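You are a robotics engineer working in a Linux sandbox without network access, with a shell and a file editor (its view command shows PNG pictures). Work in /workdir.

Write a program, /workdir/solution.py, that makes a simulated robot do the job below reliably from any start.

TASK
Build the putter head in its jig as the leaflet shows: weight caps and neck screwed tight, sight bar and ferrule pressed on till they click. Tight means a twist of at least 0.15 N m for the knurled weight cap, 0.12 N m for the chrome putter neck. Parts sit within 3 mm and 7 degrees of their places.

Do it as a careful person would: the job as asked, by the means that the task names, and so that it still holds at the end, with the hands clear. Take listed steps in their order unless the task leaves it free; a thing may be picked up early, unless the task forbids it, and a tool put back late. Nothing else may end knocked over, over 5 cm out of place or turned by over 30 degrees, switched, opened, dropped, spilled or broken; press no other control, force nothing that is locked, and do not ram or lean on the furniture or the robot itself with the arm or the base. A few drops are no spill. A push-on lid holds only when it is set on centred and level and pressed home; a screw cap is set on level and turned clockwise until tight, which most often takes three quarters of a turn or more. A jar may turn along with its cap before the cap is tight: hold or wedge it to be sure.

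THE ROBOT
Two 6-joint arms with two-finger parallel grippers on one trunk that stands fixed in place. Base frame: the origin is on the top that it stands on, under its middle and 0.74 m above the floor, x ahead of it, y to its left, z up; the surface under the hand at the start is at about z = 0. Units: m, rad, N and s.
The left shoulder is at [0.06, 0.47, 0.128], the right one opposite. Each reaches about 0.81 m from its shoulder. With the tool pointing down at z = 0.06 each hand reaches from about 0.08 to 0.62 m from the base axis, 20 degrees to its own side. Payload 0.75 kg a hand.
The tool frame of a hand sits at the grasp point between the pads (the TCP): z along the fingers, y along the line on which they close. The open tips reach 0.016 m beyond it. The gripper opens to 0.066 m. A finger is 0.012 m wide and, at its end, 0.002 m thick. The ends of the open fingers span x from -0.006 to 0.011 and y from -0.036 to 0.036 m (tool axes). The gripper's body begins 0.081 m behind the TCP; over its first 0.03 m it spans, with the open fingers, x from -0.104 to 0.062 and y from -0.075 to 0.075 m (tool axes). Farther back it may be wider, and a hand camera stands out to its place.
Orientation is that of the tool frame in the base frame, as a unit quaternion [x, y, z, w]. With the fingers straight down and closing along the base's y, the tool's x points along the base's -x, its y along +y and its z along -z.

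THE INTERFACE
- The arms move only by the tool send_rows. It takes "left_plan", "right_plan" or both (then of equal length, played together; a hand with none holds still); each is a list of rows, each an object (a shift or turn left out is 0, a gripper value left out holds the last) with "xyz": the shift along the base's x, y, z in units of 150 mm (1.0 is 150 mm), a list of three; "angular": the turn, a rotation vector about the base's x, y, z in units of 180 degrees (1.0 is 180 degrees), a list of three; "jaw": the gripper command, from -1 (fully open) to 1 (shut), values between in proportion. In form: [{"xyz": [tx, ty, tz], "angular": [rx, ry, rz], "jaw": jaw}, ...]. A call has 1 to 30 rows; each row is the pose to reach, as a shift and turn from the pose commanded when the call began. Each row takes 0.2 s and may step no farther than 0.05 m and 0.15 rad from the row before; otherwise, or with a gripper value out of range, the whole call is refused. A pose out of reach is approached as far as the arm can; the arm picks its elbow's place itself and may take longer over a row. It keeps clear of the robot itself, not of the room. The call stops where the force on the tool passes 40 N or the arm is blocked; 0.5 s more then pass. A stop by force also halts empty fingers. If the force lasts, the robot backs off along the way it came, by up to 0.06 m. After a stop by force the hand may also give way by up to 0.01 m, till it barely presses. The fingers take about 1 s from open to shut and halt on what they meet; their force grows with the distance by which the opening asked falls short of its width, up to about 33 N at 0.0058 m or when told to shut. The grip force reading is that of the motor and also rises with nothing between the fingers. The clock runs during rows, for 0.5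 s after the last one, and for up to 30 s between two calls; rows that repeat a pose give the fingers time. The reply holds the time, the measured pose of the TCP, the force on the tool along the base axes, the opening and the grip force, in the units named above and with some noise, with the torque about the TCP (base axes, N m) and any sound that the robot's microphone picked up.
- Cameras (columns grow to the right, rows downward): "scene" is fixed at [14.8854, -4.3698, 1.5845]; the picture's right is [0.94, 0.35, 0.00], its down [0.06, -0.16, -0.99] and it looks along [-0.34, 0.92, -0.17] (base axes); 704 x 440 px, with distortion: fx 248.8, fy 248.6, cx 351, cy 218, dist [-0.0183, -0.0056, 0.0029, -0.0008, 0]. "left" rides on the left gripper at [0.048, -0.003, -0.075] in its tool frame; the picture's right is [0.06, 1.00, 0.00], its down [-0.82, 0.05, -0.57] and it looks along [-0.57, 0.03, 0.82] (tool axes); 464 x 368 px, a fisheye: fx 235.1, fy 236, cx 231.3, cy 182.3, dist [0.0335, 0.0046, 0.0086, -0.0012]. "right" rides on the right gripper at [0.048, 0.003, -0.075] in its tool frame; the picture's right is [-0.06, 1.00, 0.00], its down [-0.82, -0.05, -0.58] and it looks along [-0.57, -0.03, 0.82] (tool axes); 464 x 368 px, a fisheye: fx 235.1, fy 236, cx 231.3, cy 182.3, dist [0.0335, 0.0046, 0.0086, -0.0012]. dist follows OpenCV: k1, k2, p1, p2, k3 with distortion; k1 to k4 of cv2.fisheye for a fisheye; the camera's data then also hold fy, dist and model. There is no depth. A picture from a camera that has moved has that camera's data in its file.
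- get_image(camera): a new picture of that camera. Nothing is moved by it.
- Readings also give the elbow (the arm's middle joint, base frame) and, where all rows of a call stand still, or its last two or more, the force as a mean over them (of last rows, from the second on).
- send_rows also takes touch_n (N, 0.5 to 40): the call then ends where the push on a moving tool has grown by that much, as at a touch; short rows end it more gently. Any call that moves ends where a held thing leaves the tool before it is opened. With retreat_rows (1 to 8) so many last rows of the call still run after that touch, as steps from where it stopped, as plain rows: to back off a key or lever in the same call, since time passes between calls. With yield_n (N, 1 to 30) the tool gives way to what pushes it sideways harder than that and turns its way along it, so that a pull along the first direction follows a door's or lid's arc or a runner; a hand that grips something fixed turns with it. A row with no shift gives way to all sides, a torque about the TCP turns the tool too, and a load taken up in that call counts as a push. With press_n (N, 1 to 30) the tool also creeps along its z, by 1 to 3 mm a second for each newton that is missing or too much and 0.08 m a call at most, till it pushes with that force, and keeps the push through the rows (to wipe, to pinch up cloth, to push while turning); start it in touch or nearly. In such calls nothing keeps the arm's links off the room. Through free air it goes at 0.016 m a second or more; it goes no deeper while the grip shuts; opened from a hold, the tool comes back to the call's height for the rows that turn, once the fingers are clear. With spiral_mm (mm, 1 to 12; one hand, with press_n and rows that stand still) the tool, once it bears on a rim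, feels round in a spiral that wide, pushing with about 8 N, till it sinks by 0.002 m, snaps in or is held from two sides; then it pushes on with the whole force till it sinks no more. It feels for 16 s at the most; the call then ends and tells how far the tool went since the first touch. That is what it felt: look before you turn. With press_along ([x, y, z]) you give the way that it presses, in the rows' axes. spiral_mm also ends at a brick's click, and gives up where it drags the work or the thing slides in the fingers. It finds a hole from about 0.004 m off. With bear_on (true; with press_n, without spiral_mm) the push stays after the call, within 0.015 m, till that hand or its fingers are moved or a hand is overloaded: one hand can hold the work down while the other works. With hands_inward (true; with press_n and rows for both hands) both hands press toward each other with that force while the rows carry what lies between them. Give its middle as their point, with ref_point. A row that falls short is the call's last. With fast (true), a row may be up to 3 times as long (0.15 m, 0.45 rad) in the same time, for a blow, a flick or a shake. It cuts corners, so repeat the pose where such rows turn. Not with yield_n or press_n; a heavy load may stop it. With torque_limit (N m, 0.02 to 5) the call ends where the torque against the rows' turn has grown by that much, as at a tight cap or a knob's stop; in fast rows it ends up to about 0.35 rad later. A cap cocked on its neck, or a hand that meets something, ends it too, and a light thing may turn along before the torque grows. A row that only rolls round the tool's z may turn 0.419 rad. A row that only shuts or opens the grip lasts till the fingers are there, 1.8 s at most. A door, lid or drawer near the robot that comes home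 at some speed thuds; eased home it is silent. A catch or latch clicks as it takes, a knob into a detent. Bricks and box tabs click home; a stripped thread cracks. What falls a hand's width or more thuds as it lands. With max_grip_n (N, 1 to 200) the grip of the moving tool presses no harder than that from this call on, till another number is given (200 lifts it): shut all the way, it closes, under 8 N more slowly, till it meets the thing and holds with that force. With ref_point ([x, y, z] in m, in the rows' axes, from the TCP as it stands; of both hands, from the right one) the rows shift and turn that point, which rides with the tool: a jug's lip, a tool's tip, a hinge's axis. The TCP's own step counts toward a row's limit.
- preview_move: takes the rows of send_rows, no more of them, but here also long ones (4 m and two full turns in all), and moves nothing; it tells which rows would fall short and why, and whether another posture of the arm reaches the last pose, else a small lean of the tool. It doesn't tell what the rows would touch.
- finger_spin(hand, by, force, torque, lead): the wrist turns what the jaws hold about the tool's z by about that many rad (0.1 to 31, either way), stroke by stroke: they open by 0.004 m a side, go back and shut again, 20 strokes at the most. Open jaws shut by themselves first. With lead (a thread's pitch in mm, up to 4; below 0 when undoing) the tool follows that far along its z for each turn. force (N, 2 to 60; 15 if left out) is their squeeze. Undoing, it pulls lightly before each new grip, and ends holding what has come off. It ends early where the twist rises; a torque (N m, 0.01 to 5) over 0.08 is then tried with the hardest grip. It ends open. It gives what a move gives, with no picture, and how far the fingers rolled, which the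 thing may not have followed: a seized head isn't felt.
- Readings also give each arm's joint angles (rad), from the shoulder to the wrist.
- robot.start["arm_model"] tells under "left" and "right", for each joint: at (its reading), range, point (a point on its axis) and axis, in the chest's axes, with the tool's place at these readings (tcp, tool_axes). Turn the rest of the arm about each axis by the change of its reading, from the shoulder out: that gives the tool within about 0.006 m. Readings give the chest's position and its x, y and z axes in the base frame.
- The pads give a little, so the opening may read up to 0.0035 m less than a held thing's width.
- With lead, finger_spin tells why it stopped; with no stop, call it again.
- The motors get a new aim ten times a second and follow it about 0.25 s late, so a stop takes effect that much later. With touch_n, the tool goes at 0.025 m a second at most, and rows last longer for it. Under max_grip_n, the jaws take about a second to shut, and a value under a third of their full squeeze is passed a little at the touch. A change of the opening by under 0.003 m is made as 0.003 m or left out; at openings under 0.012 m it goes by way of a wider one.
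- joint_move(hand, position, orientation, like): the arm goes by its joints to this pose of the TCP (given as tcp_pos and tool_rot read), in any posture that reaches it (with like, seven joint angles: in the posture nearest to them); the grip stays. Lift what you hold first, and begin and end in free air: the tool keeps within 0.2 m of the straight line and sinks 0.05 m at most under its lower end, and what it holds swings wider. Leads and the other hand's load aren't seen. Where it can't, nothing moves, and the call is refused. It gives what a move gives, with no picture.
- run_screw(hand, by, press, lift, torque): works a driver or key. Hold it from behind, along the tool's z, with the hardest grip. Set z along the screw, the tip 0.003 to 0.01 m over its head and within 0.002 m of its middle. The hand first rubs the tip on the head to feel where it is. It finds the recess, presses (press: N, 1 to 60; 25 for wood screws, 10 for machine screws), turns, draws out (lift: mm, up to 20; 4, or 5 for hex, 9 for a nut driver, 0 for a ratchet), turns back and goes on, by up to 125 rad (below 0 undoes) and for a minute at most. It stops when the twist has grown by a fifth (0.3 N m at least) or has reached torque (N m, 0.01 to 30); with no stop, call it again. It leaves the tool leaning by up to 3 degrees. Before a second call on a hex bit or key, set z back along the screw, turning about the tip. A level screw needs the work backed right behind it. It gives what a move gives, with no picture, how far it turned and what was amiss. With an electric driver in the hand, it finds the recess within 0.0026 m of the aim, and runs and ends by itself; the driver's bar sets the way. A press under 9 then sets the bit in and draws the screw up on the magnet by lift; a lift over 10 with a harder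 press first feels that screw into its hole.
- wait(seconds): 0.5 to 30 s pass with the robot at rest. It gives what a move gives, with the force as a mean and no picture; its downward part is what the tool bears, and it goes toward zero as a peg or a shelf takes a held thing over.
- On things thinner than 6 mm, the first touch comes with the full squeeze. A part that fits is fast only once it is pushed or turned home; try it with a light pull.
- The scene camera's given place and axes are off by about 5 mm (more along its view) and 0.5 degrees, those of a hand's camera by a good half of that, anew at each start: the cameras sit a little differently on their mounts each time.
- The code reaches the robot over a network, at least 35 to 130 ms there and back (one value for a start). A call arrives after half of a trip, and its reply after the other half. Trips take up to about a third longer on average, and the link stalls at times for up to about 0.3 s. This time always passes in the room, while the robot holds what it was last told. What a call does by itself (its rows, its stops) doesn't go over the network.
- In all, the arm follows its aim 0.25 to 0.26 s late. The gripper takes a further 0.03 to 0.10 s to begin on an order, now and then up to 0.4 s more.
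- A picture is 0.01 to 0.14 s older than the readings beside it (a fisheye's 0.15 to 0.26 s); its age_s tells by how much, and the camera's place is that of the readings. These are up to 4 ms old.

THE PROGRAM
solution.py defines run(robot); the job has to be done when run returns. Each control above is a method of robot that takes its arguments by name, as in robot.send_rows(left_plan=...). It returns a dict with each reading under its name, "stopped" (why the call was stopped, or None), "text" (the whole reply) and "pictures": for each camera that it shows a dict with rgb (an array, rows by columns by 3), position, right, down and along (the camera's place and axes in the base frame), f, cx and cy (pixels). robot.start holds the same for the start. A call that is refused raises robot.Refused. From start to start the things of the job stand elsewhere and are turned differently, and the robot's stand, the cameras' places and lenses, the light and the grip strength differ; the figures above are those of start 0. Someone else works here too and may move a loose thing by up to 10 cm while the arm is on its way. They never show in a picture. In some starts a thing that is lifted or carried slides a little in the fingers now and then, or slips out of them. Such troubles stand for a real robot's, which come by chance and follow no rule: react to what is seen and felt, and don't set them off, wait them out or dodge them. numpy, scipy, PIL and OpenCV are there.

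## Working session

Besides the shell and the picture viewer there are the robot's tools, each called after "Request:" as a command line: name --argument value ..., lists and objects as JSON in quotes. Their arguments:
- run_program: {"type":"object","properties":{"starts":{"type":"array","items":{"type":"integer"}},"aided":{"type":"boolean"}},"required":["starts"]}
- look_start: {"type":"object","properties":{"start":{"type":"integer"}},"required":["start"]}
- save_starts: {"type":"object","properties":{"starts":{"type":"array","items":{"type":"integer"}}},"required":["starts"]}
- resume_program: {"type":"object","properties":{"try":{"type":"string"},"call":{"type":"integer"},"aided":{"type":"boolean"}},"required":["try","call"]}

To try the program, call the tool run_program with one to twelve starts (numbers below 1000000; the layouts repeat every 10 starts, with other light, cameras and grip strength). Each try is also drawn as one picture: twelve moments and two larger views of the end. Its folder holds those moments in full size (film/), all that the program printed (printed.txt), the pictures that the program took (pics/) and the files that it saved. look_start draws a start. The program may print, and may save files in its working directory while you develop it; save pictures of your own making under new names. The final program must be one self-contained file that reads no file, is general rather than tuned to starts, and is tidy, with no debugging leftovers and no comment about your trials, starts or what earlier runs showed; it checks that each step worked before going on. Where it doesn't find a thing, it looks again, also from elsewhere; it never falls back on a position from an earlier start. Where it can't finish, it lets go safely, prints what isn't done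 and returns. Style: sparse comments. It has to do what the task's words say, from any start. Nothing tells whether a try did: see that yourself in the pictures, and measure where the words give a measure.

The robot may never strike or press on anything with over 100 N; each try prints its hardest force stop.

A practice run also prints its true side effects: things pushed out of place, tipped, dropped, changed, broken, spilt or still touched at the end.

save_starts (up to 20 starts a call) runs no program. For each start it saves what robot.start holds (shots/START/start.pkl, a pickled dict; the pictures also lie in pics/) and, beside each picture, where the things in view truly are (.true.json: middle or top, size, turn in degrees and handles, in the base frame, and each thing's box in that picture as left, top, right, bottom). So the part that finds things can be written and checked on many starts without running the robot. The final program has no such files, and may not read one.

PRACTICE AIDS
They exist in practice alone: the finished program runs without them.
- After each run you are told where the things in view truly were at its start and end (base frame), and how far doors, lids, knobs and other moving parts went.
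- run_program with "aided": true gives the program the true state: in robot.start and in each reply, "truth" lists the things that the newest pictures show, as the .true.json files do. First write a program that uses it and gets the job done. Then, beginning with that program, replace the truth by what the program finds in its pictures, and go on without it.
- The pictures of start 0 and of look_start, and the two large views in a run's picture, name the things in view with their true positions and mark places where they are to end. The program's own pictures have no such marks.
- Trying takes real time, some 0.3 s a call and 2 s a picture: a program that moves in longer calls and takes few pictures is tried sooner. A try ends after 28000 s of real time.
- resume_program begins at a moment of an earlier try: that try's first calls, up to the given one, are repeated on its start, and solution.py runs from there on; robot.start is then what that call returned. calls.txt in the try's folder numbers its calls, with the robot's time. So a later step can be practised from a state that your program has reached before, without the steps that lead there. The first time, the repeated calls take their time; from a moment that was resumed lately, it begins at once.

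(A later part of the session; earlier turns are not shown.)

```bash
cd /workdir && ls && wc -l src/*.py tools/*.py && cat src/a_geom.py src/b_models.py
```

```text
pics
runs
shots
solution.py
src
start0
tools
view
   236 src/a_geom.py
   105 src/b_models.py
   265 src/c_see.py
   138 src/d_find.py
   322 src/e_arm.py
   312 src/f_cell.py
   296 src/g_job.py
    63 tools/ba.py
    35 tools/base0.py
    17 tools/build.py
    29 tools/calib1.py
    51 tools/calib2.py
    75 tools/calib3.py
    29 tools/calib4.py
     7 tools/crop.py
    41 tools/d_kin_old.py
     6 tools/dev.py
   131 tools/devtail.py
     9 tools/ed.py
    48 tools/fake.py
    25 tools/jlog.py
    16 tools/mont.py
    49 tools/pmodels.py
    14 tools/slides.py
    31 tools/snaps.py
     3 tools/stack.py
    24 tools/tfind.py
    38 tools/thold.py
    29 tools/thold2.py
    19 tools/tlead.py
    17 tools/tparts.py
    21 tools/tstiff.py
   127 tools/x1.py
    23 tools/x2.py
   168 tools/x3.py
  2819 total
"""Builds the putter head in its jig, guided by fitting part models to the cameras' pictures."""
import cv2
import numpy as np
from scipy.ndimage import gaussian_filter1d
from scipy.spatial.transform import Rotation

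MM = 1e-3
DEG = np.pi / 180
UP = np.array([0.0, 0.0, 1.0])


# ---------------------------------------------------------------- poses

def rot(vec):
    return Rotation.from_rotvec(vec).as_matrix()


def rotvec(R):
    return Rotation.from_matrix(R).as_rotvec()


def orthogonal(R):
    u, _, v = np.linalg.svd(R)
    return u @ v


def pose(p=(0, 0, 0), R=None):
    T = np.eye(4)
    T[:3, 3] = p
    if R is not None:
        T[:3, :3] = R
    return T


def flat(x, y, z=0.0, yaw=0.0):
    return pose((x, y, z), rot(UP * yaw))


def at_mm(x, y, z=0.0, yaw=0.0):
    return flat(x * MM, y * MM, z * MM, yaw * DEG)


def inv(T):
    return pose(-T[:3, :3].T @ T[:3, 3], T[:3, :3].T)


def apply(T, P):
    return np.asarray(P) @ T[:3, :3].T + T[:3, 3]


def nudged(T, d):
    """T shifted by d[:3] and turned about its own origin by d[3:], in the parent's axes."""
    return pose(T[:3, 3] + d[:3], rot(d[3:]) @ T[:3, :3])


def gap(A, B):
    """The nudge that takes B to A."""
    return np.r_[A[:3, 3] - B[:3, 3], rotvec(A[:3, :3] @ B[:3, :3].T)]


def raised(T, dz):
    return pose(T[:3, 3] + UP * dz, T[:3, :3])


def yaw_of(T):
    return np.arctan2(T[1, 0] - T[0, 1], T[0, 0] + T[1, 1])


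def tilt_of(T):
    return np.arccos(np.clip(T[2, 2], -1, 1))


def wrap(a):
    return (a + np.pi) % (2 * np.pi) - np.pi


def norm(v):
    return np.linalg.norm(v, axis=-1)


def unit(v):
    return v / (norm(v)[..., None] + 1e-12)


# ---------------------------------------------------------------- solids (sizes in mm)

class Prism:
    """A convex solid between two polygons with matching corners."""

    def __init__(self, low, high, colour):
        low, high = np.array(low, float) * MM, np.array(high, float) * MM
        self.colour = self.wall = colour
        corners = np.vstack([low, high])
        self.centre = (corners.min(0) + corners.max(0)) / 2
        self.radius = norm(corners - self.centre).max()
        nxt = np.roll(np.arange(len(low)), -1)
        normals = np.vstack([np.cross(low[nxt] - low + high[nxt] - high, high - low)]
                            + [np.cross(p, p[nxt]).sum(0) for p in (low, high)])
        on_face = np.vstack([low, low[0], high[0]])
        normals = unit(normals * np.sign((normals * (on_face - corners.mean(0))).sum(1))[:, None])
        self.normals, self.offsets = normals, (normals * on_face).sum(1)
        self.starts, self.ends = np.vstack([low, high, low]), np.vstack([low[nxt], high[nxt], high])

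    def edges(self, eye):
        return self.starts, self.ends

    def distance(self, P):
        return (P @ self.normals.T - self.offsets).max(-1)

    def hit(self, eye, rays):
        rate = rays @ self.normals.T
        rate[np.abs(rate) < 1e-9] = 1e-9
        t = (self.offsets - self.normals @ eye) / rate
        enter = np.where(rate < 0, t, -np.inf)
        face = enter.argmax(1)
        near = enter[np.arange(len(t)), face]
        far = np.where(rate > 0, t, np.inf).min(1)
        return np.where((near < far) & (near > 0), near, np.inf), self.normals[face]


class Cylinder:
    """An upright cylinder, or with a top radius a blunt cone."""

    def __init__(self, x, y, r, z0, z1, colour, wall=None, top=None):
        top = r if top is None else top
        self.colour, self.wall = colour, wall or colour
        self.centre = np.array([x, y, (z0 + z1) / 2]) * MM
        self.r, self.half, self.taper = (r + top) / 2 * MM, (z1 - z0) / 2 * MM, (top - r) / (z1 - z0)
        self.radius = np.hypot(max(r, top) * MM, self.half)

    def edges(self, eye):
        e = eye - self.centre
        side = np.arccos(np.clip((self.r + self.taper * e[2]) / max(norm(e[:2]), 1e-9), -1, 1))
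        a = np.r_[np.linspace(0, 2 * np.pi, 49), np.arctan2(e[1], e[0]) + np.array([side, -side])]
        ring = np.c_[np.cos(a), np.sin(a), 0 * a]
        low, high = (self.centre + (self.r + self.taper * z) * ring + UP * z for z in (-self.half, self.half))
        return np.vstack([low[:48], high[:48], low[49:]]), np.vstack([low[1:49], high[1:49], high[49:]])

    def distance(self, P):
        e = P - self.centre
        z = np.clip(e[..., 2], -self.half, self.half)
        return np.maximum(norm(e[..., :2]) - self.r - self.taper * z, np.abs(e[..., 2]) - self.half)

    def hit(self, eye, rays):
        e = eye - self.centre
        dz = np.where(np.abs(rays[:, 2]) < 1e-9, 1e-9, rays[:, 2])
        r, dr = self.r + self.taper * e[2], self.taper * dz
        a = (rays[:, :2] ** 2).sum(1) - dr * dr + 1e-12
        b = rays[:, :2] @ e[:2] - r * dr
        disc = b * b - a * (e[:2] @ e[:2] - r * r)
        root = np.sqrt(np.maximum(disc, 0))
        cap_in, cap_out = (-np.sign(dz) * self.half - e[2]) / dz, (np.sign(dz) * self.half - e[2]) / dz
        wall_in, wall_out = (-b - root) / a, (root - b) / a
        wall_in[(a < 0) & (dr < 0)], wall_out[(a < 0) & (dr > 0)] = -np.inf, np.inf
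        near, far = np.maximum(wall_in, cap_in), np.minimum(wall_out, cap_out)
        normal = (e + rays * near[:, None]) * [1 / self.r, 1 / self.r, 0]
        normal[cap_in > wall_in] = -np.sign(dz[cap_in > wall_in, None]) * UP
        return np.where((disc > 0) & (near < far) & (near > 0), near, np.inf), normal


def slab(outline, z0, z1, colour, top=None):
    top = outline if top is None else top
    return Prism([(x, y, z0) for x, y in outline], [(x, y, z1) for x, y in top], colour)


def rect(x0, x1, y0, y1):
    return [(x0, y0), (x1, y0), (x1, y1), (x0, y1)]


def box(x0, x1, y0, y1, z0, z1, colour):
    return slab(rect(x0, x1, y0, y1), z0, z1, colour)


def tongue(x0, x1, y0, y1, r0, r1):
    """A rectangle whose two corners at y1 are rounded."""
    a = np.linspace(0, np.pi / 2, 6)
    return ([(x0, y0), (x1, y0)] + [(x1 - r1 + r1 * np.cos(t), y1 - r1 + r1 * np.sin(t)) for t in a]
            + [(x0 + r0 - r0 * np.sin(t), y1 - r0 + r0 * np.cos(t)) for t in a])


def mirrored(outline, sign):
    return [(sign * x, y) for x, y in outline]


class Body:
    """Solids with a pose: in the world, or in the frame of its parent."""

    def __init__(self, name, solids, T=None, parent=None):
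        self.name, self.solids, self.parent = name, solids, parent
        self.T = np.eye(4) if T is None else T
        self.corners = np.vstack([np.zeros((0, 3))] + [s.edges(UP)[0][::1 if isinstance(s, Prism) else 6] for s in solids])

    def world(self):
        return self.T if self.parent is None else self.parent.world() @ self.T

    def place(self, T):
        self.T = T if self.parent is None else inv(self.parent.world()) @ T

    def attach(self, parent):
        T = self.world()
        self.parent = parent
        self.place(T)

    def distance(self, P):
        local = apply(inv(self.world()), P)
        return np.min([s.distance(local) for s in self.solids], axis=0)

    def middle(self):
        return apply(self.world(), (self.corners.min(0) + self.corners.max(0)) / 2)

    def rides_on(self, other):
        return self is other or (self.parent is not None and self.parent.rides_on(other))


def cast(bodies, eye, rays):
    """Range, colour, upward part of the normal and body index of what each ray meets first."""
    n = len(rays)
    depth = np.where(rays[:, 2] < -1e-3, -eye[2] / np.minimum(rays[:, 2], -1e-3), 9.0)
    colour, facing, owner = np.tile(np.array(TABLE, float), (n, 1)), np.ones(n), np.full(n, -1)
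    for k, body in enumerate(bodies):
        if not body.solids:
            continue
        T = body.world()
        e, d = apply(inv(T), eye), rays @ T[:3, :3]
        to = np.array([s.centre for s in body.solids]) - e
        reach = (to ** 2).sum(1) - np.array([s.radius for s in body.solids]) ** 2
        close = (to @ d.T) > np.where(reach > 0, np.sqrt(np.abs(reach)), -9)[:, None]
        for solid, row in zip(body.solids, close):
            idx = np.flatnonzero(row)
            if len(idx):
                t, normal = solid.hit(e, d[idx])
                won = t < depth[idx]
                idx = idx[won]
                depth[idx], owner[idx], facing[idx] = t[won], k, normal[won] @ T[2, :3]
                colour[idx] = np.where(normal[won, 2:] == 0, solid.wall, solid.colour)
    return depth, colour, facing, owner


# ---------------------------------------------------------------- the kit (mm; +y is the putter's rear)

TABLE, WOOD, STEEL, BASE = (88, 130, 105), (210, 175, 122), (198, 204, 211), (74, 73, 73)
NYLON, WHITE, BLACK, HOLE = (245, 245, 236), (250, 250, 244), (66, 66, 72), (26, 26, 30)
BLUE, ORANGE, RED, DARK_RED = (52, 110, 205), (238, 128, 48), (205, 45, 45), (105, 14, 18)
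BRASS, GREY, FINGER, JET = (138, 106, 40), (122, 120, 120), (40, 43, 42), (36, 34, 36)
MIRROR = (-1, -1, -1)
VAGUE = ("leaflet", "knuckle")
ROUND = ("brass ring", "red ring", "weight cap", "neck", "ferrule")
GLOSSY = (*ROUND, "face insert")

JIG_TOP, BAR_TOP, WING_TOP, PLATE_THICK = 14.0, 20.0, 4.0, 6.0
STUD_X, STUD_Y, STUD_TOP = 39.0, 32.1, 27.0
PIN_X, PIN_Y, PIN_TOP, NECK_STUD_TOP = 45.0, -34.0, 27.0, 35.0
POCKET_Y, SLOT_Y = -34.6, -45.85
NECK_SHOULDER, NECK_TOP = 42.3, 62.0


def jig_solids():
    solids = [box(-98.6, 98.6, -78, 78, 0, 3, BASE), box(-79.85, 79.85, -74.75, 74.75, 3, 13.6, STEEL)]
    blocks = [(rect(37, 53.1, -54.5, -45), rect(37, 53.1, -54.5, -48.5)), (rect(31, 47.1, 54.9, 64.8), rect(31, 47.1, 58.6, 64.8))]
    blocks += [(rect(56.6, 65.7, y - 8.1, y + 8.1), rect(59.4, 65.7, y - 8.1, y + 8.1)) for y in (-29.9, 25)]
    for s in (1, -1):
        for foot, top in blocks:
            foot, top = mirrored(foot, s), mirrored(top, s)
            solids += [slab(foot, 13.6, 19.5, NYLON), slab(foot, 19.5, 22.8, NYLON, top)]
        solids.append(Cylinder(s * 14.8, 35, 3.8, 13.6, 19.6, NYLON))
    return solids


def frame_solids():
    slot, pocket, top = (SLOT_Y - 2.45, SLOT_Y + 2.45), (POCKET_Y - 5.5, POCKET_Y + 5.5), BAR_TOP + 0.4
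    solids = [box(-33.7, 33.7, slot[1], pocket[0], 0, top, BLACK), box(-33.7, 33.7, pocket[1], -25.3, 0, top, BLACK),
              box(-33.7, 33.7, -50, slot[1], 0, 3, BLACK), box(-22, 22, -25.3, 3, 0, WING_TOP, BLACK),
              box(-6.7, 6.7, -25.3, 42.5, 0, BAR_TOP - 0.15, BLACK), box(-20.7, 20.7, *pocket, 0, BAR_TOP - 2, HOLE)]
    for s in (1, -1):
        solids += [slab(mirrored(outline, s), 0, top, BLACK) for outline in (
            rect(33.7, 56, -50, -25.3), rect(29.3, 33.7, -50, slot[0]), rect(20.7, 33.7, *pocket))]
        solids += [slab(mirrored(tongue(22, 56, -25.3, 50, 13, 13), s), 0, WING_TOP, BLACK),
                   Cylinder(s * STUD_X, STUD_Y, 3, WING_TOP, STUD_TOP - 0.9, GREY),
                   Cylinder(s * PIN_X, PIN_Y, 3, BAR_TOP, (NECK_STUD_TOP if s > 0 else PIN_TOP) - 0.9, GREY)]
    return solids


def plate_solids():
    solids = [box(-56, 56, -9, 9, 0, PLATE_THICK, WHITE), slab(tongue(-17, 17, 9, 79, 8, 8), 0, PLATE_THICK, WHITE)]
    for s in (1, -1):
        solids += [Cylinder(s * PIN_X, 0, 3.45, 1, PLATE_THICK + 0.05, (110, 100, 85)),
                   box(s * 6.7 - 1.3, s * 6.7 + 1.3, 19, 71, PLATE_THICK, 8.4, WHITE)]
    return solids


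def ring_solids(colour):
    return [Cylinder(0, 0, 12.75, 0, 8, colour, MIRROR), Cylinder(0, 0, 4.0, 7, 8.05, MIRROR)]


def cap_solids():
    return [Cylinder(0, 0, 11.9, 0, 10.8, GREY, MIRROR, 11.5)]


def neck_solids():
    hexagon = [(9.2 * np.sin(a), 9.2 * np.cos(a)) for a in np.arange(6) * np.pi / 3]
    return [slab(hexagon, 0, 12, MIRROR), Cylinder(0, 0, 8, 12, NECK_SHOULDER, (75, 75, 78), MIRROR, 6.1),
            Cylinder(0, 0, 3.95, NECK_SHOULDER, NECK_TOP - 0.5, (85, 85, 88), MIRROR)]


def finger_solids(s):
    def section(x0, x1, y0, y1, z):
        return [(x, s * y, z) for x, y in rect(x0, x1, y0, y1)]
    finger = [Prism(section(-2.2, 7.7, 0, 1.7, 16.15), section(-18.8, 17, 4.5, 21.4, -30), FINGER)]
    knuckle = [Prism(section(-27, 16, 4, 28, -30), section(-45, 16, 8, 50, -72), FINGER),
               box(10, 27.5, *sorted((6 * s, 30 * s)), -66, -41, FINGER)]
    return finger, knuckle


class Kit:
    """Everything on the table, each part where the kit holds it."""

    def __init__(self):
        self.jig = Body("jig", jig_solids())
        self.frame = Body("frame", frame_solids())
        self.board = Body("peg board", [box(-115, 115, -87.5, 87.5, 0, 8, WOOD)]
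                          + [Cylinder(x, y, 2.5, 8, 15, WOOD) for x in (-90, -30, 30, 90) for y in (-57.5, 2.5)])
        self.rest = Body("plate rest", [box(-50, 50, -95, 95, 0, 8, WOOD), box(-42.4, 42.4, -84, -66, 8, 16, WOOD)])
        self.leaflet = Body("leaflet", [slab(rect(-210, 210, -97, 97), 0, 265, WHITE, rect(-210, 210, 43, 47))])

        def on_board(name, solids, x, y, yaw=0):
            return Body(name, solids, at_mm(x, y, 8, yaw), self.board)
        self.brass = [on_board("brass ring", ring_solids(BRASS), x, -57.5) for x in (-30, -90)]
        self.red = [on_board("red ring", ring_solids(DARK_RED), x, -57.5) for x in (90, 30)]
        self.caps = [on_board("weight cap", cap_solids(), x, 2.5) for x in (-90, -30)]
        self.neck = on_board("neck", neck_solids(), 30, 2.5)
        self.ferrule = on_board("ferrule", [Cylinder(0, 0, 6.6, 0, 15, JET, MIRROR)], 90, 2.5)
        self.damper = on_board("damper", [box(-19.8, 19.8, -4.8, 4.8, 0.5, 13.6, BLUE)], -55, 62.5)
        self.bar = on_board("sight bar", [box(-5, 5, -26.9, 26.9, 0, 10.1, RED), box(-1.2, 1.2, -25, 25, 9, 10.2, WHITE)], 50, 62.5, 90)
        self.insert = Body("face insert", [box(-32.9, 32.9, -1.85, 1.85, 0, 23, ORANGE)], at_mm(0, -75, 8), self.rest)
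        self.plate = Body("crown plate", plate_solids(), at_mm(0, -25, 16.3), self.rest)
        self.stands = [self.jig, self.frame, self.board, self.rest]
        self.bodies = self.stands + [*self.brass, *self.red, *self.caps, self.neck, self.ferrule, self.damper, self.bar,
                                     self.insert, self.plate]

    def family(self, body):
        return [b for b in self.bodies if b.rides_on(body)]
```

```bash
cd /workdir && cat src/c_see.py src/d_find.py
```

```text
# ---------------------------------------------------------------- pictures

def camera_pose(pic):
    return pose(pic["position"], orthogonal(np.c_[pic["right"], pic["down"], pic["along"]]))


class View:
    """A picture, with its camera as a body."""

    def __init__(self, pic, camera):
        self.camera = camera
        self.rgb = pic["rgb"].astype(np.float32)
        self.size = np.array(self.rgb.shape[1::-1])
        self.f = np.array([pic["f"], pic.get("fy", pic["f"])])
        self.c = np.array([pic["cx"], pic["cy"]])
        self.dist = np.array(pic.get("dist", np.zeros(5)), float)
        self.fisheye = pic.get("model") == "fisheye"
        r, g, b = self.rgb[::3, ::3].reshape(-1, 3).T
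        green = (g > 1.15 * r) & (g > 1.05 * b) & (g > 50)
        self.gain = np.ones(3)
        if green.sum() > 200:
            seen = np.array([np.median(c[green]) for c in (r, g, b)]) / TABLE
            self.gain = seen[1] * (seen / seen[1]) ** 0.5

    def bent(self, angle):
        k, a2 = self.dist, angle * angle
        return angle * (1 + a2 * (k[0] + a2 * (k[1] + a2 * (k[2] + a2 * k[3]))))

    def distorted(self, xy):
        k1, k2, p1, p2, k3 = self.dist
        x, y = xy[..., 0], xy[..., 1]
        r2 = np.minimum(x * x + y * y, 4.0)
        radial = 1 + r2 * (k1 + r2 * (k2 + r2 * k3))
        return np.stack([x * radial + 2 * p1 * x * y + p2 * (r2 + 2 * x * x),
                         y * radial + p1 * (r2 + 2 * y * y) + 2 * p2 * x * y], -1)

    def project(self, P):
        Q = apply(inv(self.camera.world()), P)
        if self.fisheye:
            r = norm(Q[..., :2]) + 1e-12
            xy = Q[..., :2] * (self.bent(np.minimum(np.arctan2(r, Q[..., 2]), 1.7)) / r)[..., None]
        else:
            xy = self.distorted(Q[..., :2] / np.maximum(Q[..., 2:], 1e-3))
        return xy * self.f + self.c

    def rays(self, uv):
        xy = (uv - self.c) / self.f
        if self.fisheye:
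            r = norm(xy) + 1e-12
            angle = r.copy()
            for _ in range(6):
                angle *= r / self.bent(angle)
            d = np.c_[xy * (np.sin(angle) / r)[:, None], np.cos(angle)]
        else:
            plain = xy.copy()
            for _ in range(6):
                plain += xy - self.distorted(plain)
            d = unit(np.c_[plain, np.ones(len(xy))])
        return d @ self.camera.world()[:3, :3].T

    def eye(self):
        return self.camera.world()[:3, 3]

    def inside(self, uv, margin=5):
        ok = ((uv > margin) & (uv < self.size - 1 - margin)).all(-1)
        return ok & (norm(uv - self.c) < 1.12 * self.f[0] - margin) if self.fisheye else ok

    def sample(self, uv, image=None):
        image = self.rgb if image is None else image
        return cv2.remap(image, uv.astype(np.float32), None, cv2.INTER_LINEAR, borderMode=cv2.BORDER_REPLICATE)

    def predict(self, bodies, uv):
        _, colour, facing, owner = cast(bodies, self.eye(), self.rays(uv))
        return colour * (SIDE_SHADE + (1 - SIDE_SHADE) * np.maximum(facing, 0))[:, None], owner


SIDE_SHADE = 0.68
TAPS = np.arange(-3.75, 4, 0.5)
WINDOW = np.exp(-0.5 * (TAPS / 2.0) ** 2)
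WINDOW /= WINDOW.sum()
ANY_STEP = np.tanh(TAPS / 0.9) * WINDOW / np.sqrt(np.tanh(TAPS / 0.9) ** 2 @ WINDOW)


class Edges:
    """Points on the visible edges of some bodies, each with the colours expected across it."""

    def __init__(self, view, scene, bodies, spacing=3.0, most=450):
        self.view, self.bodies = view, bodies
        eye = view.eye()
        found = [self.points(body, scene, eye, spacing, most) for body in bodies]
        self.which = np.concatenate([np.full(len(f[0]), k) for k, f in enumerate(found)])
        self.local, self.along, self.solid = (np.concatenate([f[i] for f in found]) for i in range(3))
        uv, self.normal = self.pixels()
        taps = (uv[:, None] + TAPS[:, None] * self.normal[:, None]).reshape(-1, 2)
        colours, owner = view.predict(scene, taps)
        colours, owner = colours.reshape(-1, len(TAPS), 3), owner.reshape(-1, len(TAPS))
        mid = len(TAPS) // 2
        keep = norm(colours[:, mid] - colours[:, mid - 1]) > 8
        keep &= ~np.isin(owner, [k for k, b in enumerate(scene) if b.name in VAGUE]).any(1)
        self.shiny = (colours[:, mid - 2:mid + 2, 0] < 0).any(1)
        self.colours = gaussian_filter1d(np.where(colours < 0, GREY, colours), 1.6, axis=1, mode="nearest")
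        for name in ("which", "local", "along", "solid", "normal", "colours", "shiny"):
            setattr(self, name, getattr(self, name)[keep])

    def points(self, body, scene, eye, spacing, most):
        T = body.world()
        lines = [s.edges(apply(inv(T), eye)) for s in body.solids]
        a, b = np.vstack([l[0] for l in lines]), np.vstack([l[1] for l in lines])
        solid = np.concatenate([np.full(len(l[0]), k) for k, l in enumerate(lines)])
        marks = np.linspace(0, 1, 5)[:, None, None]
        length = norm(np.diff(self.view.project(apply(T, a + marks * (b - a))), axis=0)).sum(0)
        ends = np.cumsum(length)
        run = np.arange(spacing / 2, ends[-1], spacing)
        line = np.searchsorted(ends, run)
        local = b[line] + (a - b)[line] * ((ends[line] - run) / length[line])[:, None]
        P = apply(T, local)
        keep = np.flatnonzero(self.view.inside(self.view.project(P)))
        to = P[keep] - eye
        keep = keep[cast(scene, eye, unit(to))[0] > norm(to) - 0.3 * MM]
        if len(keep) > most:
            keep = keep[np.linspace(0, len(keep) - 1, most).astype(int)]
        return local[keep], unit(b - a)[line[keep]], solid[line[keep]]

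    def world(self, local=None):
        local = self.local if local is None else local
        P = np.empty_like(local)
        for k, body in enumerate(self.bodies):
            P[self.which == k] = apply(body.world(), local[self.which == k])
        return P

    def pixels(self):
        uv = self.view.project(self.world())
        t = unit(self.view.project(self.world(self.local + 1e-5 * self.along)) - uv)
        return uv, np.c_[-t[:, 1], t[:, 0]]

    def match(self, reach):
        """How well each edge's colours fit the picture at each shift along its normal."""
        self.uv, _ = self.pixels()
        self.shifts = np.arange(-reach, reach + 0.25, 0.5)
        offsets = np.arange(TAPS[0] - reach, TAPS[-1] + reach + 0.25, 0.5)
        seen = self.view.sample(self.uv[:, None] + offsets[:, None] * self.normal[:, None])
        seen = np.lib.stride_tricks.sliding_window_view(seen, len(TAPS), axis=1)
        want = np.minimum(self.colours * self.view.gain, 252).transpose(0, 2, 1)
        want_mean, seen_mean = want @ WINDOW, seen @ WINDOW
        want = want - want_mean[..., None]
        want_power = (want ** 2 @ WINDOW).sum(-1)[:, None] + 1.0
        seen_power = ((seen ** 2) @ WINDOW - seen_mean ** 2).sum(-1)
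        common = np.maximum(np.einsum("nsck,nck->ns", seen, want * WINDOW), 0)
        self.shape = common ** 2 / (want_power * (seen_power + 12.0))
        strength = np.log(np.maximum(common / want_power, 1e-3))
        tone = np.log(seen_mean + 25) - np.log(want_mean + 25)[:, None]
        bright = tone.mean(-1)
        hue = norm(tone - bright[..., None])
        odd = (strength / 1.1) ** 2 + (bright / np.where(bright < 0, 0.55, 0.35)) ** 2 + (hue / 0.25) ** 2
        self.score = self.shape ** 2 * np.exp(-0.5 * odd)
        self.weight = np.minimum(1.0, 0.25 + np.sqrt(want_power[:, 0]) / 40)
        wild = self.shiny | np.array([b.name in GLOSSY for b in self.bodies])[self.which]
        self.shape[wild] = ((seen[wild] @ ANY_STEP) ** 2).sum(-1) / (seen_power[wild] + 40.0)
        self.score[wild], self.weight[wild] = 0.8 * self.shape[wild] ** 2, 0.7

    def peaks(self, expected, spread):
        """The shift of the best match near the expected one, and its score."""
        rows = np.arange(len(self.score))
        inner = self.score[:, 1:-1]
        top = (inner >= self.score[:, :-2]) & (inner >= self.score[:, 2:])
        near = np.exp(-0.5 * ((self.shifts[1:-1] - expected[:, None]) / spread) ** 2)
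        j = (inner * top * near).argmax(1) + 1
        lo, mid, hi = (self.shape[rows, j + k] for k in (-1, 0, 1))
        fine = np.clip(0.5 * (hi - lo) / np.maximum(2 * mid - lo - hi, 1e-6), -1, 1)
        return self.shifts[j] + 0.5 * fine, self.score[rows, j] * top[rows, j - 1]

    def riding(self, mover):
        """For each edge: 1 where it moves with the mover, -1 where the camera does, else 0."""
        return (np.array([b.rides_on(mover) for b in self.bodies], float) - self.view.camera.rides_on(mover))[self.which]

    def slopes(self, mover):
        """Pixels along each normal for a nudge of the mover, in its parent's axes."""
        P = self.world()
        uv = self.view.project(P)
        g = np.stack([((self.view.project(P + 1e-6 * e) - uv) * self.normal).sum(1) for e in np.eye(3)], 1) / 1e-6
        axes = np.eye(3) if mover.parent is None else mover.parent.world()[:3, :3]
        return np.c_[g @ axes, np.cross(P - mover.world()[:3, 3], g) @ axes] * self.riding(mover)[:, None]

    def agreement(self):
        """The share of the edges that the picture shows in their places."""
        self.match(2)
        shift, score = self.peaks(np.zeros(len(self.uv)), 1.0)
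        return self.weight @ (np.minimum(1, score / 0.4) * np.exp(-0.5 * (shift / 0.9) ** 2)) / (self.weight.sum() + 3)


def sigma(x=0, y=0, z=0, rx=0, ry=0, rz=0):
    """The covariance of a nudge, from deviations in mm and degrees."""
    return np.diag((np.array([x * MM, y * MM, z * MM, rx * DEG, ry * DEG, rz * DEG]) + 1e-6) ** 2)


class Match:
    """A body's fitted pose, the share of edges that agree with it, and the covariance left."""

    def __init__(self, T, share, spread):
        self.T, self.share, self.spread = T, share, spread


def fit(view, scene, bodies, mover, spread, start=None, reaches=(4, 2, 2)):
    """The pose of the mover, near its present one, at which the bodies' edges best match the picture."""
    home, stiffness = mover.T, np.linalg.inv(spread)
    mover.T = home if start is None else start
    for reach in reaches:
        edges = Edges(view, scene, bodies, 3.0 if reach < 4 else 4.0)
        if len(edges.local) < 5:
            mover.T = home
            return Match(home, 0.0, spread)
        edges.match(reach + 1)
        J, drift, x = edges.slopes(mover), gap(mover.T, home), np.zeros(6)
        for width in np.geomspace(reach, max(0.6, reach / 5), 7):
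            shift, score = edges.peaks(J @ x, 1.5 * width)
            w = edges.weight * score / (1 + ((shift - J @ x) / width) ** 2) ** 2 / max(0.7, width) ** 2
            left = np.linalg.inv((J.T * w) @ J + stiffness)
            x = left @ (J.T @ (w * shift) - stiffness @ drift)
        mover.T = nudged(mover.T, x)
    match, mover.T = Match(mover.T, edges.agreement(), left), home
    return match


def slide_search(view, scene, bodies, mover, nudges, keep=1):
    """The poses of the mover, out of the given nudges, at which the bodies' edges best meet the picture."""
    edges = Edges(view, scene, bodies, 4.0, 160)
    if len(edges.local) < 5:
        return []
    want = np.log(np.minimum(edges.colours[:, [2, -3]] * view.gain, 252) + 25)
    step = want[:, 1] - want[:, 0]
    image = np.log(cv2.GaussianBlur(view.rgb, (0, 0), 1.2) + 25)
    axes = np.eye(3) if mover.parent is None else mover.parent.world()[:3, :3]
    P, pivot, sign = edges.world(), mover.world()[:3, 3], edges.riding(mover)[:, None]
    scores = []
    for chunk in np.array_split(nudges, len(nudges) // 400 + 1):
        turn, shift = rot(chunk[:, 3:] @ axes.T), chunk[:, :3] @ axes.T
        ahead = (P - pivot) @ turn.transpose(0, 2, 1) + pivot + shift[:, None]
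        back = (P - pivot - shift[:, None]) @ turn + pivot
        uv = view.project(np.where(sign > 0, ahead, np.where(sign < 0, back, P)))
        a, b = (view.sample(uv + s * edges.normal, image) for s in (-2.5, 2.5))
        contrast = np.clip(((b - a) * step).sum(-1) / ((step ** 2).sum(-1) + 0.02), 0, 1)
        wrong = ((a - want[:, 0]) ** 2 + (b - want[:, 1]) ** 2).sum(-1)
        score = np.where(edges.shiny, 0.5 * np.minimum(1, norm(b - a) / 0.4), contrast * np.exp(-wrong))
        scores.append((score * view.inside(uv, 2)).sum(1))
    scores, best = np.concatenate(scores), []
    for _ in range(keep):
        k = scores.argmax()
        best.append(nudged(mover.T, nudges[k]))
        scores[(np.abs(nudges - nudges[k]) <= 0.16 * np.ptp(nudges, axis=0)).all(1)] = -1
    return best


def best_fit(view, scene, bodies, mover, spread, nudges, reaches=(4, 2, 2), loyalty=0.08):
    """The fit from the mover's present pose, unless one from among the nudges is clearly better."""
    near = fit(view, scene, bodies, mover, spread, None, reaches)
    far = [fit(view, scene, bodies, mover, spread, T, reaches) for T in slide_search(view, scene, bodies, mover, nudges, 2)]
    return max([near] + far, key=lambda m: m.share + loyalty * (m is near))


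def grid(x=0, y=0, z=0, rx=0, ry=0, rz=0):
    """All nudges from spans (half width, step) in mm and degrees."""
    spans = [np.arange(-s[0], s[0] + 1e-6, s[1]) if s else np.zeros(1) for s in (x, y, z, rx, ry, rz)]
    return np.stack(np.meshgrid(*spans), -1).reshape(-1, 6) * [MM, MM, MM, DEG, DEG, DEG]


# ---------------------------------------------------------------- finding things anywhere

def tones(rgb):
    """Brightness and two hues, scaled so that 1 is a telling difference."""
    r, g, b = np.moveaxis(np.log(np.asarray(rgb, np.float32) + 20), -1, 0)
    return np.stack([(r + g + b) / 3 / 0.4, (r - g) / 0.16, (b - g) / 0.2], -1)


def alike(a, b):
    return np.exp(-0.5 * ((a - b) ** 2).sum(-1)).astype(np.float32)


class Plan:
    """A picture redrawn as seen from straight above, true to scale at one height."""

    def __init__(self, view, hiders, centre, half, step, z=0.0, known=None):
        self.view, self.step, self.z = view, step, z
        self.corner = np.asarray(centre[:2]) - half
        n = np.round(2 * np.broadcast_to(half, 2) / step).astype(int)
        x, y = np.meshgrid(self.corner[0] + step * np.arange(n[0]), self.corner[1] + step * np.arange(n[1]))
        P = np.stack([x, y, np.full_like(x, z)], -1)
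        uv = view.project(P)
        ahead = unit(P - view.eye()) @ view.camera.world()[:3, 2]
        self.seen = view.inside(uv, 2) & (ahead > (0.2 if view.fisheye else 0.5))
        self.seen[self.seen] = cast(hiders, view.eye(), unit(P[self.seen] - view.eye()))[3] < 0
        blur = max(0.5, 0.4 * step * view.f[0] / max(view.eye()[2] - z, 0.05))
        self.tones = tones(view.sample(uv, cv2.GaussianBlur(view.rgb, (0, 0), blur)) / view.gain)
        self.odd = self.seen.astype(np.float32)
        if known:
            expected = view.predict(known, uv[self.seen])[0]
            self.odd[self.seen] = (1 - alike(self.tones[self.seen], tones(np.abs(expected)))) * (expected[:, 0] > 0)
            self.odd = cv2.morphologyEx(self.odd, cv2.MORPH_OPEN, np.ones((3, 3)))

    def like(self, colour):
        return self.odd if colour == MIRROR else alike(self.tones, tones(colour)) * (0.2 * self.seen + 0.8 * self.odd)

    def green(self):
        bright, red, blue = np.moveaxis(self.tones - tones(TABLE), -1, 0)
        return self.seen & (np.abs(red) < 1.2) & (np.abs(blue) < 1.2) & (np.abs(bright) < 1.5)

    def pick(self, image, P):
        uv = ((P[..., :2] - self.corner) / self.step).astype(np.float32)
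        return cv2.remap(image.astype(np.float32), uv, None, cv2.INTER_LINEAR)


def stencil(bodies, step):
    """Masks by colour of some bodies seen from above, about the first one's origin; None is their surround."""
    origin = bodies[0].world()[:3, 3] * [1, 1, 0]
    reach = max(norm(apply(b.world(), b.corners)[:, :2] - origin[:2]).max() for b in bodies)
    rim = max(2, round(0.15 * reach / step))
    n = int(reach / step) + rim + 1
    x, y = np.meshgrid(*2 * [np.arange(-n, n + 1) * step])
    _, colour, _, owner = cast(bodies, origin + 3 * UP, unit(np.c_[x.ravel(), y.ravel(), np.full(x.size, -3.0)]))
    body = (owner >= 0).reshape(x.shape)
    masks = {None: (cv2.dilate(body.astype(np.uint8), np.ones((2 * rim + 1,) * 2)) > 0) & ~body}
    for c in np.unique(colour[owner >= 0], axis=0):
        mask = (colour == c).all(1).reshape(x.shape) & body
        if mask.sum() > 0.015 * body.sum():
            masks[tuple(c)] = mask
    return {c: m.astype(np.float32) / m.sum() ** 0.5 for c, m in masks.items()}


def sightings(plan, bodies, turns, count):
    """The likeliest poses of the first body, turned about the vertical and slid from where it is."""
    masks = stencil(bodies, plan.step)
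    maps = {c: plan.like(c) for c in masks if c}
    main = max(maps, key=lambda c: masks[c].sum())
    maps[None] = (plan.seen * (1 - np.clip(2 * maps[main], 0, 1))).astype(np.float32)
    size = len(masks[None])
    scores = []
    for turn in turns:
        M = cv2.getRotationMatrix2D((size // 2, size // 2), -turn / DEG, 1)
        shares = {c: cv2.filter2D(maps[c] + np.float32(0.2) * ~plan.seen, -1, cv2.warpAffine(m, M, m.shape), borderType=0) / m.sum()
                  for c, m in masks.items()}
        scores.append(sum(masks[c].sum() * np.log(np.maximum(share, 0) + 0.1) for c, share in shares.items()))
    scores, home, found = np.array(scores), bodies[0].world(), []
    for _ in range(count):
        k, row, col = np.unravel_index(scores.argmax(), scores.shape)
        found.append(pose(np.r_[plan.corner + plan.step * np.array([col, row]), home[2, 3]], rot(UP * turns[k]) @ home[:3, :3]))
        near = size // 5 + 1
        scores[np.abs(wrap(turns - turns[k])) < 0.6, max(0, row - near):row + near, max(0, col - near):col + near] = -np.inf
    return found


def leaflet_pose(plans, work):
    """Where a tent of the leaflet's size, facing the work, best covers the paper seen on the green table."""
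    maps = []
    for plan in plans:
        green = cv2.morphologyEx(plan.green().astype(np.uint8), cv2.MORPH_OPEN, np.ones((5, 5)))
        if green.sum() < 500:
            continue
        table = cv2.fillConvexPoly(np.zeros_like(green), cv2.convexHull(cv2.findNonZero(green)), 1)
        bright, red, blue = np.moveaxis(plan.tones - tones((190, 186, 175)), -1, 0)
        paper = plan.seen & (table > 0) & (bright > -1.8) & (np.abs(red) < 0.9) & (np.abs(blue) < 0.9)
        maps.append((plan, cv2.GaussianBlur(paper - 1.5 * plan.green(), (0, 0), 1.5)))

    def scores(places, n):
        u, v = (a.ravel() for a in np.meshgrid((np.arange(2 * n) + 0.5) / n - 1, (np.arange(n) + 0.5) / n))
        P = np.vstack([np.c_[0.21 * u, s * 0.097 * (1 - v), 0 * v] for s in (1, -1)]
                      + [np.c_[0 * u + s * 0.21, 0.097 * u * (1 - v), 0 * v] for s in (1, -1)])
        P += np.outer(np.tile(v, 4), [0, 0.045, 0.265])
        area = np.vstack([np.outer(0 * u + 0.42, [0, s * 0.265, 0.097 - s * 0.045]) for s in (1, -1)]
                         + [np.outer(0.194 * (1 - v), [s * 0.265, 0, 0]) for s in (1, -1)]) / len(u)
        turn = rot(UP * places[:, 2:]).transpose(0, 2, 1)
        P, area = P @ turn + np.c_[places[:, :2], 0 * places[:, 0]][:, None], area @ turn
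        total = 0
        for plan, image in maps:
            to = P - plan.view.eye()
            ground = plan.view.eye() + to * (plan.view.eye()[2] / np.maximum(-to[..., 2:], 1e-3))
            total = total + (plan.pick(image, ground) * np.maximum(-(area * to).sum(-1), 0) / norm(to) ** 3).sum(1)
        return total

    if not maps:
        return None, 0.0
    best = np.array([0.35, 0.0, 0.0])
    for n, spans in ((4, ((400, 25), (550, 50), (90, 10))), (8, ((40, 8), (64, 16), (10, 2.5))), (14, ((9, 3), (16, 4), (3, 1)))):
        places = best + grid(x=spans[0], y=spans[1], rz=spans[2])[:, [0, 1, 5]]
        behind = np.sin(places[:, 2]) * (work[0] - places[:, 0]) < np.cos(places[:, 2]) * (work[1] - places[:, 1])
        places[behind, 2] += np.pi
        score = np.concatenate([scores(chunk, n) for chunk in np.array_split(places, len(places) // 500 + 1)])
        best = places[score.argmax()]
    return flat(best[0], best[1], 0, best[2]), score.max()


def presence(view, scene, body):
    """The share of a body's pixels that look more like it than like the scene without it."""
    uv = view.project(apply(body.world(), body.corners))
    uv = np.stack(np.meshgrid(*np.linspace(uv.min(0), uv.max(0), 40).T), -1).reshape(-1, 2)
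    colour, owner = view.predict([body] + scene, uv)
    mine = (owner == 0) & view.inside(uv, 1)
    if mine.sum() < 20:
        return 0.0
    seen, behind = tones(view.sample(uv[mine][None])[0] / view.gain), view.predict(scene, uv[mine])[0]
    absent = np.where(behind[:, 0] < 0, 1.5, norm(seen - tones(np.abs(behind))))
    there = np.where(colour[mine, 0] < 0, 1.0, np.minimum(norm(seen - tones(np.abs(colour[mine]))), 5))
    return np.mean(1 / (1 + np.exp(np.clip(2 * (there - np.minimum(absent, 4.5)), -9, 9))))
```

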